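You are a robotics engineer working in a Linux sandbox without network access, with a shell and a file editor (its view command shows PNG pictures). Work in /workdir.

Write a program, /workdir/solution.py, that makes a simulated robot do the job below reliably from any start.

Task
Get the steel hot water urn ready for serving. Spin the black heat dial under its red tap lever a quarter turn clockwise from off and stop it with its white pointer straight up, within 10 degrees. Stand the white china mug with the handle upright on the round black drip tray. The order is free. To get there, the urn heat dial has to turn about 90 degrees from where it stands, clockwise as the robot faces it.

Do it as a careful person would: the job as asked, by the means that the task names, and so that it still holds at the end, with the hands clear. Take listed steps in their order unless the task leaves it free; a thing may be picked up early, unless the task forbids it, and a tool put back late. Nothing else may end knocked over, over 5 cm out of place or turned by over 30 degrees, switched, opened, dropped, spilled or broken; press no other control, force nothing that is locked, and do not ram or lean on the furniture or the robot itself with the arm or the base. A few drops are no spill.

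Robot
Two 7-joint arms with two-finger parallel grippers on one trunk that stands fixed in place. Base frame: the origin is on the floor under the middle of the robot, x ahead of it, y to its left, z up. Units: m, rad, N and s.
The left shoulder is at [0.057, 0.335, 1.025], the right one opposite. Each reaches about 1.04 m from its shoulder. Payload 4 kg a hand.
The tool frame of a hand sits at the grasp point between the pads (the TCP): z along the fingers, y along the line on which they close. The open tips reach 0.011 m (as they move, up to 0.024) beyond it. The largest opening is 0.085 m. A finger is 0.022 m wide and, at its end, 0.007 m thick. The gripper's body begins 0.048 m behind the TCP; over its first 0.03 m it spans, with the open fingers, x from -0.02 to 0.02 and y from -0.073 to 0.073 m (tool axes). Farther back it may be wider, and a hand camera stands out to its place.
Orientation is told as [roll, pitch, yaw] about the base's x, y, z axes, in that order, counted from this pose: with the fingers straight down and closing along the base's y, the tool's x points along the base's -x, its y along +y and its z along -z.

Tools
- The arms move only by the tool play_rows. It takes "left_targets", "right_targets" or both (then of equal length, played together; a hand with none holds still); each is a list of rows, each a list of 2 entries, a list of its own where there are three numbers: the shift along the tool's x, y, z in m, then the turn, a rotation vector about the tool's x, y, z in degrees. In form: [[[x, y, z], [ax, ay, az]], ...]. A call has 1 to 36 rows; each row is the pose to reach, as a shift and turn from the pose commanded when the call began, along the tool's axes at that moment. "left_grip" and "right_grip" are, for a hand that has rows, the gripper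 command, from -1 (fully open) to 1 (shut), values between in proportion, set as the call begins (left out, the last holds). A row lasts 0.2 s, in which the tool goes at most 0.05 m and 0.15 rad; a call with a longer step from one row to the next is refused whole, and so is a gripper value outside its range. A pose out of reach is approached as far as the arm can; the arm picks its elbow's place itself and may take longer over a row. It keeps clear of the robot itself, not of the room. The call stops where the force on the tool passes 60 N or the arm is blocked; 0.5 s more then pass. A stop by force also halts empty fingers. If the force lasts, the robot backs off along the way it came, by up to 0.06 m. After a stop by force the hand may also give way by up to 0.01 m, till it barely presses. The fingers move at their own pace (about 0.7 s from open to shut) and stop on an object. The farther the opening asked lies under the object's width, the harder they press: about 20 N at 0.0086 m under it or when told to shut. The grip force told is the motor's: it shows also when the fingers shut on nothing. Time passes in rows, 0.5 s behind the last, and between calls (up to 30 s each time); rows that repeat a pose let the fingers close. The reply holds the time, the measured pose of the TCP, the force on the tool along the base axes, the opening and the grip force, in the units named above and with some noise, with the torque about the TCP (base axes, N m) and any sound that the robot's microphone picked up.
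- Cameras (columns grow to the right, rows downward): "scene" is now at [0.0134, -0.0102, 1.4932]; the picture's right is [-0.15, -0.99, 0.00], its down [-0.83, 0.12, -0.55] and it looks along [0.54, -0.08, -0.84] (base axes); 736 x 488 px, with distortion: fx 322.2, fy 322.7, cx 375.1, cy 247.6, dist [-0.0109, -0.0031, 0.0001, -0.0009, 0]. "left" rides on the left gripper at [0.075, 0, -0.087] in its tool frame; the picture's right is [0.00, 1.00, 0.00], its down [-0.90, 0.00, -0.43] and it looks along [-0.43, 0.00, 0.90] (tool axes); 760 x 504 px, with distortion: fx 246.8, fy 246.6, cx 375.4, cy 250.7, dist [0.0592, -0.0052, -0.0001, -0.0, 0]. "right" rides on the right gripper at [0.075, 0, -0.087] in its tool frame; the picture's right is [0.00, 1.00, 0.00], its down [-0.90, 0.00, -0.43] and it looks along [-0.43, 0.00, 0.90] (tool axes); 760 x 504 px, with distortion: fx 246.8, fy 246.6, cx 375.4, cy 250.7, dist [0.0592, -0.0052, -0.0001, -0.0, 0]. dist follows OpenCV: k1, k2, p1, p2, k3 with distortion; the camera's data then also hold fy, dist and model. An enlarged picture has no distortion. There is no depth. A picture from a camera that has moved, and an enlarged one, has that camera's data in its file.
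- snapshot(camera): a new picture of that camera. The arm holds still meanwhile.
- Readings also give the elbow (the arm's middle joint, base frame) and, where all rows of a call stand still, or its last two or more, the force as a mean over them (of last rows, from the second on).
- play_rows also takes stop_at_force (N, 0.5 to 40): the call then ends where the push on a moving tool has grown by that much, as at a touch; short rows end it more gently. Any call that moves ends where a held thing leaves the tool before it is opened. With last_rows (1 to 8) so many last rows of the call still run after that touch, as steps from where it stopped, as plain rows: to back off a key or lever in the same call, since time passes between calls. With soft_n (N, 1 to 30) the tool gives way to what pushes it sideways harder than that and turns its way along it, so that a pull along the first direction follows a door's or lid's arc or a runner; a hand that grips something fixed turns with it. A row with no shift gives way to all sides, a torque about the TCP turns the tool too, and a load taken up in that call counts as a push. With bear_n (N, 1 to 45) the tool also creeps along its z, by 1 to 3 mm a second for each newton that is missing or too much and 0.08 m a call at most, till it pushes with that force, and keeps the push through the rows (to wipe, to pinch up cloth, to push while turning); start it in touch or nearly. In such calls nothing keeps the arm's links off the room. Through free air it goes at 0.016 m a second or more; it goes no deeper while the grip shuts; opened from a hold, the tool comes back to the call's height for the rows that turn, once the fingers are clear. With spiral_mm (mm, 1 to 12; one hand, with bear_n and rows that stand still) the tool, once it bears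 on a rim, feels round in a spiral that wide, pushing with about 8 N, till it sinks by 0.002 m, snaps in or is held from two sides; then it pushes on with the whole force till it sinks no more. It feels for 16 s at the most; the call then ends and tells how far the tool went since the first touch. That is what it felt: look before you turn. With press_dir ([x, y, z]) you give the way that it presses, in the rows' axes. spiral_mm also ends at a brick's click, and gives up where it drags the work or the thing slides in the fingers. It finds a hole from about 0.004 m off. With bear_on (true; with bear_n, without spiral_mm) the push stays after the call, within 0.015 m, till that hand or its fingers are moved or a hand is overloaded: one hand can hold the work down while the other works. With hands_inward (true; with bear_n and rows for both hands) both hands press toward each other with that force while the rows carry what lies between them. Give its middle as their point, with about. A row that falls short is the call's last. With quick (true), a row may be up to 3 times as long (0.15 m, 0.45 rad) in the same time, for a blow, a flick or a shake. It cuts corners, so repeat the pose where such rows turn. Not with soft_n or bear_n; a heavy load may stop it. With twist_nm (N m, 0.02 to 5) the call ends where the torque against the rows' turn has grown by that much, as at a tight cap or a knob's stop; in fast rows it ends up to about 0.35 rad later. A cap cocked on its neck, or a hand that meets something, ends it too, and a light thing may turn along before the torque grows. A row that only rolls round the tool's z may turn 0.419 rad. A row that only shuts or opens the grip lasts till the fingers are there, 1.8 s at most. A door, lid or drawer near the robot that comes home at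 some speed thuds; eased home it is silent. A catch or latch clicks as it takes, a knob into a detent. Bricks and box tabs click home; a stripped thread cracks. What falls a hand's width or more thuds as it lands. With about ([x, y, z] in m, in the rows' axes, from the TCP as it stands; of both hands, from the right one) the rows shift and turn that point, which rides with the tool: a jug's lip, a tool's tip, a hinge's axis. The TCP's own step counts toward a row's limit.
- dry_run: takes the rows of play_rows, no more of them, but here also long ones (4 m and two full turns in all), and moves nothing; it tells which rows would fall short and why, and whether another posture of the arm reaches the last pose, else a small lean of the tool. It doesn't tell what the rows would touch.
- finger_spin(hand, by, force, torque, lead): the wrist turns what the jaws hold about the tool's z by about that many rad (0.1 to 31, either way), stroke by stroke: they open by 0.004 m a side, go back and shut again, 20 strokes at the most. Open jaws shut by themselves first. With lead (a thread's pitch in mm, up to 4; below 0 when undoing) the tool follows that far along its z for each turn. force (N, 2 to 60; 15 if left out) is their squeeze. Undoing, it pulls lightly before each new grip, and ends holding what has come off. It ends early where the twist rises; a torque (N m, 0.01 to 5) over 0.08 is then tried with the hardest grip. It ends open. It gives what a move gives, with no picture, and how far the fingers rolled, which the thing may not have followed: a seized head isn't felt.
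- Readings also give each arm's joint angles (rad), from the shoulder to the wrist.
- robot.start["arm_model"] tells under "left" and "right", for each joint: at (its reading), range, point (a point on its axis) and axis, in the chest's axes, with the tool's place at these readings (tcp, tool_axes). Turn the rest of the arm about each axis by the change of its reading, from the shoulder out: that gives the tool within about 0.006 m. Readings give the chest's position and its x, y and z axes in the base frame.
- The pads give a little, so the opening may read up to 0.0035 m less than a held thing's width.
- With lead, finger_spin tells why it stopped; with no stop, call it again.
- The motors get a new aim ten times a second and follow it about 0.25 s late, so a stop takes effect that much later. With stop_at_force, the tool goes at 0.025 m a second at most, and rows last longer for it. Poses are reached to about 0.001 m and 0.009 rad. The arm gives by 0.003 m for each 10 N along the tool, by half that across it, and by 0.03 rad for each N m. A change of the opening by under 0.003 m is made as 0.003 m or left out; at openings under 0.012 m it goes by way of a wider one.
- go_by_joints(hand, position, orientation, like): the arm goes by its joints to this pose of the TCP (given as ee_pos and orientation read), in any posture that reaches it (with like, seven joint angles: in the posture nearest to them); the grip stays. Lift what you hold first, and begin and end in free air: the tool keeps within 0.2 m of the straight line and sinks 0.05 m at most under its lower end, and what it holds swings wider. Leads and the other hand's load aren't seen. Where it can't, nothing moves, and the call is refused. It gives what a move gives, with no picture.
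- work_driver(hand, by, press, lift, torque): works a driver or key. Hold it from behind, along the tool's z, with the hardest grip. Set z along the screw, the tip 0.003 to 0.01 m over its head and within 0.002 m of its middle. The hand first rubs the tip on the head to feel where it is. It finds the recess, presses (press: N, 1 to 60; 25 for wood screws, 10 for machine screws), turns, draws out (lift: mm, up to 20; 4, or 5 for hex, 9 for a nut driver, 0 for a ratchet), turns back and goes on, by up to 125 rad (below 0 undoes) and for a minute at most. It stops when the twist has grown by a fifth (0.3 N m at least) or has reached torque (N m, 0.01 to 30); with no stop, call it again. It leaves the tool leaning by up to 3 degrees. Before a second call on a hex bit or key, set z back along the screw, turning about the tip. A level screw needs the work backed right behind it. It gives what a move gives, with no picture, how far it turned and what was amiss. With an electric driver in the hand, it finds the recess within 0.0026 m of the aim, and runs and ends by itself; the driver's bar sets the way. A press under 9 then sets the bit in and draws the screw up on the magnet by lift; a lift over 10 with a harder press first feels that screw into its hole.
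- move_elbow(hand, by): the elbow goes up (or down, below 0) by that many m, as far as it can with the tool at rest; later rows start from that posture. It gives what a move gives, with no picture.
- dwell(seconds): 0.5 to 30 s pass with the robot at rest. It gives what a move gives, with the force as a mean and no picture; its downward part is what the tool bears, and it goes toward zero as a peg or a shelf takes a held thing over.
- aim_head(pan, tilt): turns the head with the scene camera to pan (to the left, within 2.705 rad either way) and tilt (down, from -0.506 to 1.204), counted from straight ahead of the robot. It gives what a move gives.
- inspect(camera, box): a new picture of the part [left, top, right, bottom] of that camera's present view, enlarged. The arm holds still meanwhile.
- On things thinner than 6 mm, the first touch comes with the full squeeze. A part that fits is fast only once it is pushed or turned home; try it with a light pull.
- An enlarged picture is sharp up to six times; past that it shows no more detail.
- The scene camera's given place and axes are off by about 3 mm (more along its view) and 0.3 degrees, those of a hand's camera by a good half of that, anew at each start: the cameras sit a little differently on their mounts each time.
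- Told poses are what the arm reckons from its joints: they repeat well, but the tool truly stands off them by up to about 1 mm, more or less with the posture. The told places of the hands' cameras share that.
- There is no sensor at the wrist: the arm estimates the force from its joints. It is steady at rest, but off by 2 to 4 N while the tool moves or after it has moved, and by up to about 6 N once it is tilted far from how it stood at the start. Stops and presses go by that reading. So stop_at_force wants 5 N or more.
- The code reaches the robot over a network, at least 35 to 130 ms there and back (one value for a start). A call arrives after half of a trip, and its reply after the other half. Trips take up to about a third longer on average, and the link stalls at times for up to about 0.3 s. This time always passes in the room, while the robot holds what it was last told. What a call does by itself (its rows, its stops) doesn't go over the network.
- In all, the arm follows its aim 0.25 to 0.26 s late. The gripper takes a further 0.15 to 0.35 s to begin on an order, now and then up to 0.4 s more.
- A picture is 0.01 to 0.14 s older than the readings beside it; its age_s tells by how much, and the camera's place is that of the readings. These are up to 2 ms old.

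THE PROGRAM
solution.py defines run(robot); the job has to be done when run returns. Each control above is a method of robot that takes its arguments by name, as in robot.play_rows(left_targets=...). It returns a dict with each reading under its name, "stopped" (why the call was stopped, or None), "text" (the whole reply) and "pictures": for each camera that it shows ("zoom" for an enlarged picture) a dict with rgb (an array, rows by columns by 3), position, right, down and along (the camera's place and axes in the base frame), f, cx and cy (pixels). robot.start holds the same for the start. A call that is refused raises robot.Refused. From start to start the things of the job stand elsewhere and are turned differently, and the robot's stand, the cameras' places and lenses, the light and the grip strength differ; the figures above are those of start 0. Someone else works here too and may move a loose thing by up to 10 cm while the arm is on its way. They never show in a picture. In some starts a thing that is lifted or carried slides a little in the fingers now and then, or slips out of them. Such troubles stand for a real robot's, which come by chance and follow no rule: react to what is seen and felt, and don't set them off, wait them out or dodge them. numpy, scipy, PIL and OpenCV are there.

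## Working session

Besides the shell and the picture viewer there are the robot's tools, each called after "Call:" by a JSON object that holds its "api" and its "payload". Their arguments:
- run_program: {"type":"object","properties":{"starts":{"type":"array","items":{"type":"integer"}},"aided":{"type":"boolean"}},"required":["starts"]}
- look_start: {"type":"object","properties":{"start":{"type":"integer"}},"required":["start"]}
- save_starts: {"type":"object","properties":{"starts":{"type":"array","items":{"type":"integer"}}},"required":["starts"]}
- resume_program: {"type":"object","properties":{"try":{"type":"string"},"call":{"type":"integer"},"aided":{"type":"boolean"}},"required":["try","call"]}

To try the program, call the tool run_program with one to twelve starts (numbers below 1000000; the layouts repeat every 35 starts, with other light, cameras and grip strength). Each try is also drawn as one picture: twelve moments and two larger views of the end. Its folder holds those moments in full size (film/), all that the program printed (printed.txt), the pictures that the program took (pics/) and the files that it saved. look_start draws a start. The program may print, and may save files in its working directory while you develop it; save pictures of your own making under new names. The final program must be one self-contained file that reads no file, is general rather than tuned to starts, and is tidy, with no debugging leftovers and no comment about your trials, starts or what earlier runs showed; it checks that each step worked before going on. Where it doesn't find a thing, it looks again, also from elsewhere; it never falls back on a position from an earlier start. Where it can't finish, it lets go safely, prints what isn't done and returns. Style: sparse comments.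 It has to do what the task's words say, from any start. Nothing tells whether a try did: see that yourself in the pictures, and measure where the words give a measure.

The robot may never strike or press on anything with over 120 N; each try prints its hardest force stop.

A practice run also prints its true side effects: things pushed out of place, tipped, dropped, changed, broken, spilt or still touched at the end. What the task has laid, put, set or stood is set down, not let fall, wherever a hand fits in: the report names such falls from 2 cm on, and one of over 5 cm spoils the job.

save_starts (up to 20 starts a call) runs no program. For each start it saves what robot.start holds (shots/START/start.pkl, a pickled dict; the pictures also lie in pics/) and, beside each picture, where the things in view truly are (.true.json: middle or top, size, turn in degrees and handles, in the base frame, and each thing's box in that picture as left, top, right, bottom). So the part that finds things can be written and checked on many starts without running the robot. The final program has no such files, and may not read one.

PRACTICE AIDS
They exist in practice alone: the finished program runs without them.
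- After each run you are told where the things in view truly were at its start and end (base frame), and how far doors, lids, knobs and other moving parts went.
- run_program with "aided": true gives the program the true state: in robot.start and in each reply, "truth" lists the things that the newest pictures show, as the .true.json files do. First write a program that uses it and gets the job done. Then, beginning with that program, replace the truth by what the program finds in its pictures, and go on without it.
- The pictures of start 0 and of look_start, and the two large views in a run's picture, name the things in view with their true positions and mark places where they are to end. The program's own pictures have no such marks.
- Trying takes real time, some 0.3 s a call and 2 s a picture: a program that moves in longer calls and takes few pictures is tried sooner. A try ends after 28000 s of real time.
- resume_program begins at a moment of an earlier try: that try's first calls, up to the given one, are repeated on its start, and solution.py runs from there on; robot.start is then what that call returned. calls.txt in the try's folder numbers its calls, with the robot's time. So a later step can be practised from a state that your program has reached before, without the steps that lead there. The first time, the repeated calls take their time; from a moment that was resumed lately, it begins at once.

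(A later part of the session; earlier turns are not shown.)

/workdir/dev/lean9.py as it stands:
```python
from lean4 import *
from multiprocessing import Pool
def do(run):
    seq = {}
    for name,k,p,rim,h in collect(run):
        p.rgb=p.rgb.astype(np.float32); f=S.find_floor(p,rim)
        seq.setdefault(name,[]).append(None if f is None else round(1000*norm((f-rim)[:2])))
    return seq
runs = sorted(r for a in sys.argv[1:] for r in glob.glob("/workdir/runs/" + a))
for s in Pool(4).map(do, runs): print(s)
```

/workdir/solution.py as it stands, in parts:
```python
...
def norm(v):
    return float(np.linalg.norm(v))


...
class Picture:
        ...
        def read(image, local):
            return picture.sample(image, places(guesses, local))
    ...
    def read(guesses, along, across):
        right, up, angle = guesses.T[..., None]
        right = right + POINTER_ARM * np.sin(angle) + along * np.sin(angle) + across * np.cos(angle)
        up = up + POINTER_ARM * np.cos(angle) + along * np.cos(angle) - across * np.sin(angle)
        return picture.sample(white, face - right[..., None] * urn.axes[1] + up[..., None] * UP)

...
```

Call:
{"api": "run_program", "payload": {"starts": [1051,1066,1082,1099,20024,41234,90210,135791,271828,314159,424242,987654]}}

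```text
start 1051: the program ran to its end; ended at 173 s after 94 calls; force stops 0; side effects: none; picture: runs/022_start1051/film.png
truly, at the start (base frame, m): urn heat dial middle [0.431, -0.559, 0.768], turned to 0.0 degrees (shut 0.0, open 180.0); mug middle [0.549, -0.255, 0.757], turned 40.0 degrees; urn drip grid top [0.35, -0.438, 0.728], turned 115.0 degrees; urn tap lever middle [0.4, -0.545, 0.908], turned to 0.0 degrees (shut 0.0, open 60.0); thermometer needle middle [0.437, -0.554, 0.986], turned to -80.0 degrees (shut -120.0, open 120.0); urn lid middle [0.562, -0.62, 1.071], turned -115.0 degrees; drip tray middle [0.35, -0.43, 0.719], turned 180.0 degrees; hot water urn middle [0.536, -0.608, 0.877], turned -115.0 degrees; urn cord middle [0.287, -0.735, 0.618]
truly, at the end (base frame, m): urn heat dial middle [0.43, -0.559, 0.768], turned to 90.4 degrees (shut 0.0, open 180.0); mug middle [0.367, -0.422, 0.775], turned 27.0 degrees; urn drip grid top [0.35, -0.438, 0.728], turned 115.0 degrees; urn tap lever middle [0.4, -0.545, 0.908], turned to 0.0 degrees (shut 0.0, open 60.0); drip tray middle [0.35, -0.43, 0.719], turned 180.0 degrees
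truly, parts that move: urn heat dial turns from 0 (shut) to 180 (open) degrees: 0 at the start, 0 to 90.4 on the way, 90.4 at the end; urn tap lever turns from 0 (shut) to 60 (open) degrees: 0 at the start, 0 to 0 on the way, 0 at the end; thermometer needle turns from -120 (shut) to 120 (open) degrees: -80 at the start, -80 to -61.5 on the way, -61.5 at the end
Done: the heat dial's pointer stands straight up
Done: the mug stands on the drip tray

start 1066: the program ran to its end; ended at 167 s after 91 calls; force stops 0; side effects: none; picture: runs/022_start1066/film.png
truly, at the start (base frame, m): urn heat dial middle [0.771, -0.161, 0.768], turned to 0.0 degrees (shut 0.0, open 180.0); mug middle [0.636, 0.141, 0.757], turned -169.0 degrees; urn drip grid top [0.628, -0.133, 0.728], turned 160.0 degrees; urn tap lever middle [0.739, -0.172, 0.908], turned to 0.0 degrees (shut 0.0, open 60.0); drip tray middle [0.622, -0.127, 0.719], turned -135.0 degrees; urn plug middle [0.734, -0.522, 0.62], turned -135.0 degrees; urn cord middle [0.794, -0.387, 0.618]
truly, at the end (base frame, m): urn heat dial middle [0.771, -0.161, 0.768], turned to 89.6 degrees (shut 0.0, open 180.0); mug middle [0.608, -0.124, 0.775], turned 167.0 degrees
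truly, parts that move: urn heat dial turns from 0 (shut) to 180 (open) degrees: 0 at the start, 0 to 89.6 on the way, 89.6 at the end; urn tap lever turns from 0 (shut) to 60 (open) degrees: 0 at the start, 0 to 0 on the way, 0 at the end
Done: the heat dial's pointer stands straight up
Done: the mug stands on the drip tray

start 1082: the program ran to its end; ended at 182 s after 96 calls; force stops 0; side effects: none; picture: runs/022_start1082/film.png
truly, at the start (base frame, m): urn heat dial middle [0.806, -0.055, 0.768], turned to 0.0 degrees (shut 0.0, open 180.0); mug middle [0.791, 0.295, 0.757], turned 139.0 degrees; urn drip grid top [0.663, -0.027, 0.728], turned 160.0 degrees; urn tap lever middle [0.775, -0.067, 0.908], turned to 0.0 degrees (shut 0.0, open 60.0); drip tray middle [0.658, -0.021, 0.719], turned -135.0 degrees; urn cord middle [0.829, -0.281, 0.618]; urn plug middle [0.769, -0.416, 0.62], turned -135.0 degrees; urn lid middle [0.942, -0.006, 1.071], turned -70.0 degrees; hot water urn middle [0.915, -0.015, 0.877], turned -70.0 degrees
truly, at the end (base frame, m): urn heat dial middle [0.806, -0.055, 0.768], turned to 88.6 degrees (shut 0.0, open 180.0); mug middle [0.656, -0.008, 0.775], turned 95.0 degrees
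truly, parts that move: urn heat dial turns from 0 (shut) to 180 (open) degrees: 0 at the start, 0 to 88.6 on the way, 88.6 at the end; urn tap lever turns from 0 (shut) to 60 (open) degrees: 0 at the start, 0 to 0 on the way, 0 at the end
Done: the heat dial's pointer stands straight up
Done: the mug stands on the drip tray

start 1099: the program ran to its end; ended at 152 s after 85 calls; force stops 0; side effects: none; picture: runs/022_start1099/film.png
truly, at the start (base frame, m): urn heat dial middle [0.735, -0.055, 0.768], turned to 0.0 degrees (shut 0.0, open 180.0); mug middle [0.677, 0.231, 0.757], turned -135.0 degrees; urn drip grid top [0.593, -0.027, 0.728], turned 160.0 degrees; urn tap lever middle [0.704, -0.066, 0.908], turned to 0.0 degrees (shut 0.0, open 60.0); thermometer needle middle [0.736, -0.046, 0.986], turned to -80.0 degrees (shut -120.0, open 120.0); drip tray middle [0.587, -0.021, 0.719], turned -135.0 degrees; urn lid middle [0.871, -0.005, 1.071], turned -70.0 degrees
truly, at the end (base frame, m): urn heat dial middle [0.735, -0.055, 0.768], turned to 89.2 degrees (shut 0.0, open 180.0); mug middle [0.573, -0.027, 0.775], turned -162.0 degrees; urn drip grid top [0.593, -0.027, 0.728], turned 160.0 degrees
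truly, parts that move: urn heat dial turns from 0 (shut) to 180 (open) degrees: 0 at the start, 0 to 89.2 on the way, 89.2 at the end; urn tap lever turns from 0 (shut) to 60 (open) degrees: 0 at the start, 0 to 0 on the way, 0 at the end; thermometer needle turns from -120 (shut) to 120 (open) degrees: -80 at the start, -80 to -65.9 on the way, -65.9 at the end
Done: the heat dial's pointer stands straight up
Done: the mug stands on the drip tray

start 20024: the program ran to its end; ended at 147 s after 83 calls; force stops 0; side effects: none; picture: runs/022_start20024/film.png
truly, at the start (base frame, m): urn heat dial middle [0.735, -0.055, 0.768], turned to 0.0 degrees (shut 0.0, open 180.0); mug middle [0.603, 0.169, 0.757], turned 84.0 degrees; urn drip grid top [0.593, -0.027, 0.728], turned 160.0 degrees; urn tap lever middle [0.704, -0.066, 0.908], turned to 0.0 degrees (shut 0.0, open 60.0); drip tray middle [0.587, -0.021, 0.719], turned -135.0 degrees; urn lid middle [0.871, -0.005, 1.071], turned -70.0 degrees; hot water urn middle [0.844, -0.015, 0.877], turned -70.0 degrees; urn cord middle [0.758, -0.281, 0.618]; urn plug middle [0.699, -0.416, 0.62], turned -135.0 degrees
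truly, at the end (base frame, m): urn heat dial middle [0.735, -0.055, 0.768], turned to 89.2 degrees (shut 0.0, open 180.0); mug middle [0.595, -0.005, 0.775], turned 66.0 degrees
truly, parts that move: urn heat dial turns from 0 (shut) to 180 (open) degrees: 0 at the start, 0 to 89.2 on the way, 89.2 at the end; urn tap lever turns from 0 (shut) to 60 (open) degrees: 0 at the start, 0 to 0 on the way, 0 at the end
Done: the heat dial's pointer stands straight up
Done: the mug stands on the drip tray

start 41234: the program ran to its end; ended at 151 s after 81 calls; force stops 0; side effects: none; picture: runs/022_start41234/film.png
truly, at the start (base frame, m): urn heat dial middle [0.735, -0.055, 0.768], turned to 0.0 degrees (shut 0.0, open 180.0); mug middle [0.603, 0.169, 0.757], turned 84.0 degrees; urn drip grid top [0.593, -0.027, 0.728], turned 160.0 degrees; urn tap lever middle [0.704, -0.066, 0.908], turned to 0.0 degrees (shut 0.0, open 60.0); drip tray middle [0.587, -0.021, 0.719], turned -135.0 degrees; urn lid middle [0.871, -0.005, 1.071], turned -70.0 degrees; hot water urn middle [0.844, -0.015, 0.877], turned -70.0 degrees
truly, at the end (base frame, m): urn heat dial middle [0.735, -0.055, 0.768], turned to 89.7 degrees (shut 0.0, open 180.0); mug middle [0.598, -0.006, 0.775], turned 69.0 degrees; urn drip grid top [0.593, -0.027, 0.728], turned 160.0 degrees
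truly, parts that move: urn heat dial turns from 0 (shut) to 180 (open) degrees: 0 at the start, 0 to 89.7 on the way, 89.7 at the end; urn tap lever turns from 0 (shut) to 60 (open) degrees: 0 at the start, 0 to 0 on the way, 0 at the end
Done: the heat dial's pointer stands straight up
Done: the mug stands on the drip tray

start 90210: the program ran to its end; ended at 156 s after 88 calls; force stops 0; side effects: none; picture: runs/022_start90210/film.png
truly, at the start (base frame, m): urn heat dial middle [0.735, -0.055, 0.768], turned to 0.0 degrees (shut 0.0, open 180.0); mug middle [0.605, 0.212, 0.757], turned 98.0 degrees; urn drip grid top [0.593, -0.027, 0.728], turned 160.0 degrees; urn tap lever middle [0.704, -0.066, 0.908], turned to 0.0 degrees (shut 0.0, open 60.0); drip tray middle [0.587, -0.021, 0.719], turned -135.0 degrees; urn lid middle [0.871, -0.005, 1.071], turned -70.0 degrees
truly, at the end (base frame, m): urn heat dial middle [0.735, -0.055, 0.768], turned to 89.8 degrees (shut 0.0, open 180.0); mug middle [0.594, -0.004, 0.775], turned 80.0 degrees
truly, parts that move: urn heat dial turns from 0 (shut) to 180 (open) degrees: 0 at the start, 0 to 89.8 on the way, 89.8 at the end; urn tap lever turns from 0 (shut) to 60 (open) degrees: 0 at the start, 0 to 0 on the way, 0 at the end
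Done: the heat dial's pointer stands straight up
Done: the mug stands on the drip tray

start 135791: the program ran to its end; ended at 159 s after 89 calls; force stops 0; side effects: none; picture: runs/022_start135791/film.png
truly, at the start (base frame, m): urn heat dial middle [0.806, -0.126, 0.768], turned to 0.0 degrees (shut 0.0, open 180.0); mug middle [0.635, 0.116, 0.757], turned -40.0 degrees; urn drip grid top [0.663, -0.097, 0.728], turned 160.0 degrees; urn tap lever middle [0.775, -0.137, 0.908], turned to 0.0 degrees (shut 0.0, open 60.0); drip tray middle [0.658, -0.092, 0.719], turned -135.0 degrees
truly, at the end (base frame, m): urn heat dial middle [0.806, -0.126, 0.768], turned to 89.7 degrees (shut 0.0, open 180.0); mug middle [0.669, -0.106, 0.775], turned -51.0 degrees; urn drip grid top [0.663, -0.098, 0.728], turned 160.0 degrees
truly, parts that move: urn heat dial turns from 0 (shut) to 180 (open) degrees: 0 at the start, 0 to 89.7 on the way, 89.7 at the end; urn tap lever turns from 0 (shut) to 60 (open) degrees: 0 at the start, 0 to 0 on the way, 0 at the end
Done: the heat dial's pointer stands straight up
Done: the mug stands on the drip tray

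start 271828: the program ran to its end; ended at 158 s after 85 calls; force stops 0; side effects: none; picture: runs/022_start271828/film.png
truly, at the start (base frame, m): urn heat dial middle [0.771, -0.02, 0.768], turned to 0.0 degrees (shut 0.0, open 180.0); mug middle [0.739, 0.328, 0.757], turned -129.0 degrees; urn drip grid top [0.628, 0.009, 0.728], turned 160.0 degrees; urn tap lever middle [0.739, -0.031, 0.908], turned to 0.0 degrees (shut 0.0, open 60.0); drip tray middle [0.622, 0.014, 0.719], turned -135.0 degrees; urn lid middle [0.907, 0.03, 1.071], turned -70.0 degrees
truly, at the end (base frame, m): urn heat dial middle [0.771, -0.02, 0.768], turned to 90.7 degrees (shut 0.0, open 180.0); mug middle [0.607, 0.007, 0.775], turned -150.0 degrees
truly, parts that move: urn heat dial turns from 0 (shut) to 180 (open) degrees: 0 at the start, 0 to 90.7 on the way, 90.7 at the end; urn tap lever turns from 0 (shut) to 60 (open) degrees: 0 at the start, 0 to 0 on the way, 0 at the end
Done: the heat dial's pointer stands straight up
Done: the mug stands on the drip tray

start 314159: the program ran to its end; ended at 153 s after 83 calls; force stops 0; side effects: none; picture: runs/022_start314159/film.png
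truly, at the start (base frame, m): urn heat dial middle [0.771, -0.09, 0.768], turned to 0.0 degrees (shut 0.0, open 180.0); mug middle [0.653, 0.181, 0.757], turned 108.0 degrees; urn drip grid top [0.628, -0.062, 0.728], turned 160.0 degrees; urn tap lever middle [0.739, -0.102, 0.908], turned to 0.0 degrees (shut 0.0, open 60.0); drip tray middle [0.622, -0.056, 0.719], turned -135.0 degrees; urn plug middle [0.734, -0.451, 0.62], turned -135.0 degrees; urn cord middle [0.794, -0.316, 0.618]
truly, at the end (base frame, m): urn heat dial middle [0.771, -0.09, 0.768], turned to 91.5 degrees (shut 0.0, open 180.0); mug middle [0.625, -0.042, 0.775], turned 90.0 degrees
truly, parts that move: urn heat dial turns from 0 (shut) to 180 (open) degrees: 0 at the start, 0 to 91.5 on the way, 91.5 at the end; urn tap lever turns from 0 (shut) to 60 (open) degrees: 0 at the start, 0 to 0 on the way, 0 at the end
Done: the heat dial's pointer stands straight up
Done: the mug stands on the drip tray

start 424242: the program ran to its end; ended at 145 s after 81 calls; force stops 0; side effects: none; picture: runs/022_start424242/film.png
truly, at the start (base frame, m): urn heat dial middle [0.735, -0.055, 0.768], turned to 0.0 degrees (shut 0.0, open 180.0); mug middle [0.605, 0.173, 0.757], turned 12.0 degrees; urn drip grid top [0.593, -0.027, 0.728], turned 160.0 degrees; urn tap lever middle [0.704, -0.067, 0.908], turned to 0.0 degrees (shut 0.0, open 60.0); drip tray middle [0.587, -0.021, 0.719], turned -135.0 degrees; urn plug middle [0.699, -0.416, 0.62], turned -135.0 degrees; urn cord middle [0.758, -0.281, 0.618]; urn lid middle [0.871, -0.006, 1.071], turned -70.0 degrees; hot water urn middle [0.844, -0.015, 0.877], turned -70.0 degrees
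truly, at the end (base frame, m): urn heat dial middle [0.735, -0.055, 0.768], turned to 89.4 degrees (shut 0.0, open 180.0); mug middle [0.607, -0.023, 0.775], turned -3.0 degrees; urn drip grid top [0.593, -0.027, 0.728], turned 160.0 degrees
truly, parts that move: urn heat dial turns from 0 (shut) to 180 (open) degrees: 0 at the start, 0 to 89.4 on the way, 89.4 at the end; urn tap lever turns from 0 (shut) to 60 (open) degrees: 0 at the start, 0 to 0 on the way, 0 at the end
Done: the heat dial's pointer stands straight up
Done: the mug stands on the drip tray

start 987654: the program ran to its end; ended at 151 s after 85 calls; force stops 0; side effects: none; picture: runs/022_start987654/film.png
truly, at the start (base frame, m): urn heat dial middle [0.735, -0.055, 0.768], turned to 0.0 degrees (shut 0.0, open 180.0); mug middle [0.56, 0.163, 0.757], turned -23.0 degrees; urn drip grid top [0.593, -0.027, 0.728], turned 160.0 degrees; urn tap lever middle [0.704, -0.066, 0.908], turned to 0.0 degrees (shut 0.0, open 60.0); drip tray middle [0.587, -0.021, 0.719], turned -135.0 degrees; urn lid middle [0.871, -0.005, 1.071], turned -70.0 degrees; hot water urn middle [0.844, -0.015, 0.877], turned -70.0 degrees
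truly, at the end (base frame, m): urn heat dial middle [0.735, -0.055, 0.768], turned to 89.6 degrees (shut 0.0, open 180.0); mug middle [0.602, -0.029, 0.775], turned -35.0 degrees; urn drip grid top [0.593, -0.027, 0.728], turned 160.0 degrees
truly, parts that move: urn heat dial turns from 0 (shut) to 180 (open) degrees: 0 at the start, 0 to 89.6 on the way, 89.6 at the end; urn tap lever turns from 0 (shut) to 60 (open) degrees: 0 at the start, 0 to 0 on the way, 0 at the end
Done: the heat dial's pointer stands straight up
Done: the mug stands on the drip tray
```

```bash
cd /workdir/dev && python3 lean9.py '022_*' | tr '\n' ' '; echo; cd .. && python3 - <<'EOF'
import numpy as np, glob
from PIL import Image, ImageDraw
A=(0.587,-0.021)
rows={1051:(0.367,-0.422,27,(0.35,-0.43)),1066:(0.608,-0.124,167,(0.622,-0.127)),1082:(0.656,-0.008,95,(0.658,-0.021)),1099:(0.573,-0.027,-162,A),20024:(0.595,-0.005,66,A),41234:(0.598,-0.006,69,A),90210:(0.594,-0.004,80,A),135791:(0.669,-0.106,-51,(0.658,-0.092)),271828:(0.607,0.007,-150,(0.622,0.014)),314159:(0.625,-0.042,90,(0.622,-0.056)),424242:(0.607,-0.023,-3,A),987654:(0.602,-0.029,-35,A)}
print({s: round(1000*float(np.linalg.norm(np.array([x,y]) - 0.019*np.array([np.cos(np.radians(a)),np.sin(np.radians(a))]) - t)),1) for s,(x,y,a,t) in rows.items()})
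W,H=250,168
sheet = Image.new("RGB",(W*6,H*3))
for k,d in enumerate(sorted(glob.glob("runs/02[12]_*"))):
    im = Image.open(sorted(glob.glob(d+"/pics/*_zoom.png"))[-1]).convert("RGB"); im.thumbnail((W,H)); ImageDraw.Draw(im).text((4,4),d.split("start")[1],fill=(255,255,0))
    sheet.paste(im,(W*(k%6),H*(k//6)))
sheet.save("dev/ends4.png")
EOF
md5sum solution.py runs/022_start1051/solution.py; grep -cE "truth|open\(|trace\.txt|pickle" solution.py; grep -l Trouble runs/02[12]_*/printed.txt; rm -rf __pycache__
```

```text
{'1051a': [1, 3, 3, 3, 5, 3]} {'1066a': [3, 3, 4, 4, 3, 3]} {'1082a': [2, 3, 3, 3, 12, 15]} {'1099a': [1, 1, 3, 3, 3, 1]} {'135791a': [1, 2, 2, 2, 1, 2]} {'20024a': [2, 2, 3, 3, 5, 5, 5]} {'271828a': [0, 2, 2, 2, 9, 9]} {'314159a': [2, 2, 4, 4, 4, 3]} {'41234a': [2, 2, 3, 2, 2, 4]} {'424242a': [0, 2, 2, 2, 3, 2]} {'90210a': [3, 5, 2, 4, 4, 3]} {'987654a': [2, 4, 5, 4, 3, 4]} 
{1051: 0.6, 1066: 4.7, 1082: 5.9, 1099: 4.1, 20024: 1.4, 41234: 5.0, 90210: 4.1, 135791: 1.2, 271828: 2.9, 314159: 5.8, 424242: 1.4, 987654: 3.0}
4e381634e4dbb93ad8714ee7b93be702  solution.py
4e381634e4dbb93ad8714ee7b93be702  runs/022_start1051/solution.py
0
```

View /workdir/dev/ends4.png

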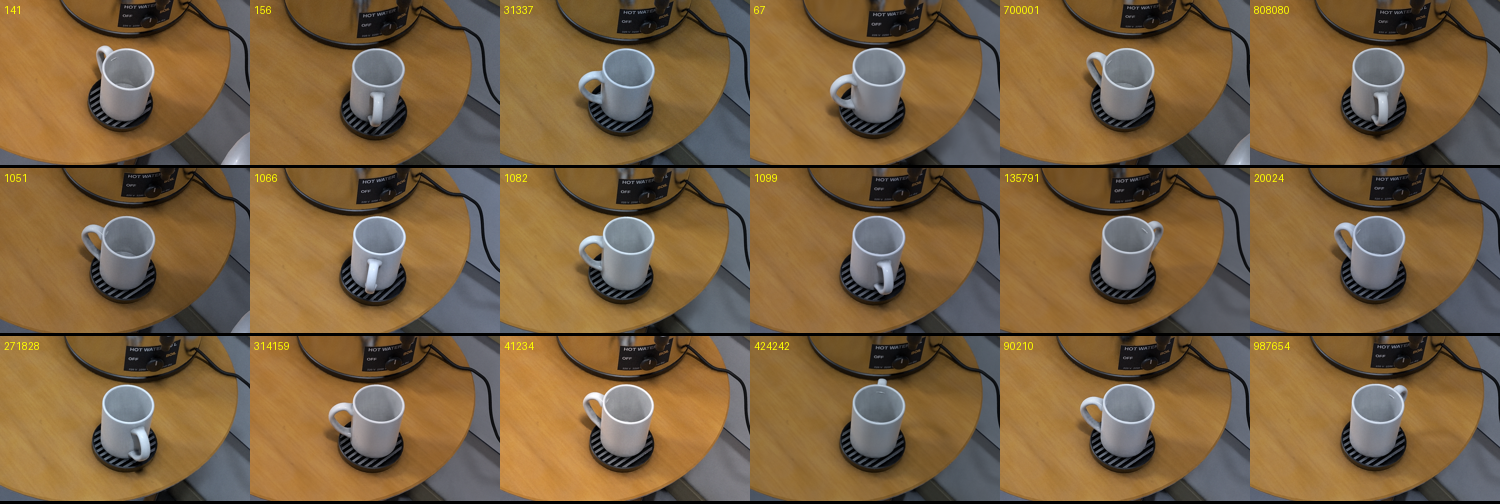

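```bash
cd /workdir && md5sum solution.py && python3 -c "import ast;ast.parse(open('solution.py').read());print('parses')" && wc -l solution.py && grep -nE "truth|open\(|pickle|imwrite|\.save\(|np\.load" solution.py; grep -nE "^\s*#|  # " solution.py | head -40
```

```text
4e381634e4dbb93ad8714ee7b93be702  solution.py
parses
1207 solution.py
16:# Shapes of the things. Places on the urn are (out, left, up) from the middle of its foot.
24:# The middle line of the handle: distance from the mug's axis, depth under the rim.
27:# Upright cylinders that enclose the urn: out, left, radius, bottom, top.
35:# How well a shape has to match in the head's picture, in a hand's, and where its place is known.
47:# ---------------------------------------------------------------- geometry
110:# The middle of the mug's rim, and the direction of its handle (None if unseen).
112:# Where the dial's pointer was seen from, along which ray, and its angle clockwise from straight up.
118:# ---------------------------------------------------------------- seeing
415:# ---------------------------------------------------------------- arms and clearance
511:# ---------------------------------------------------------------- moving the robot
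718:# ---------------------------------------------------------------- looking over the table
777:# ---------------------------------------------------------------- the dial
931:# ---------------------------------------------------------------- the mug
1090:                # The mug still stands at its known height, which tells the camera's error in depth.
1182:# ---------------------------------------------------------------- the whole job
```

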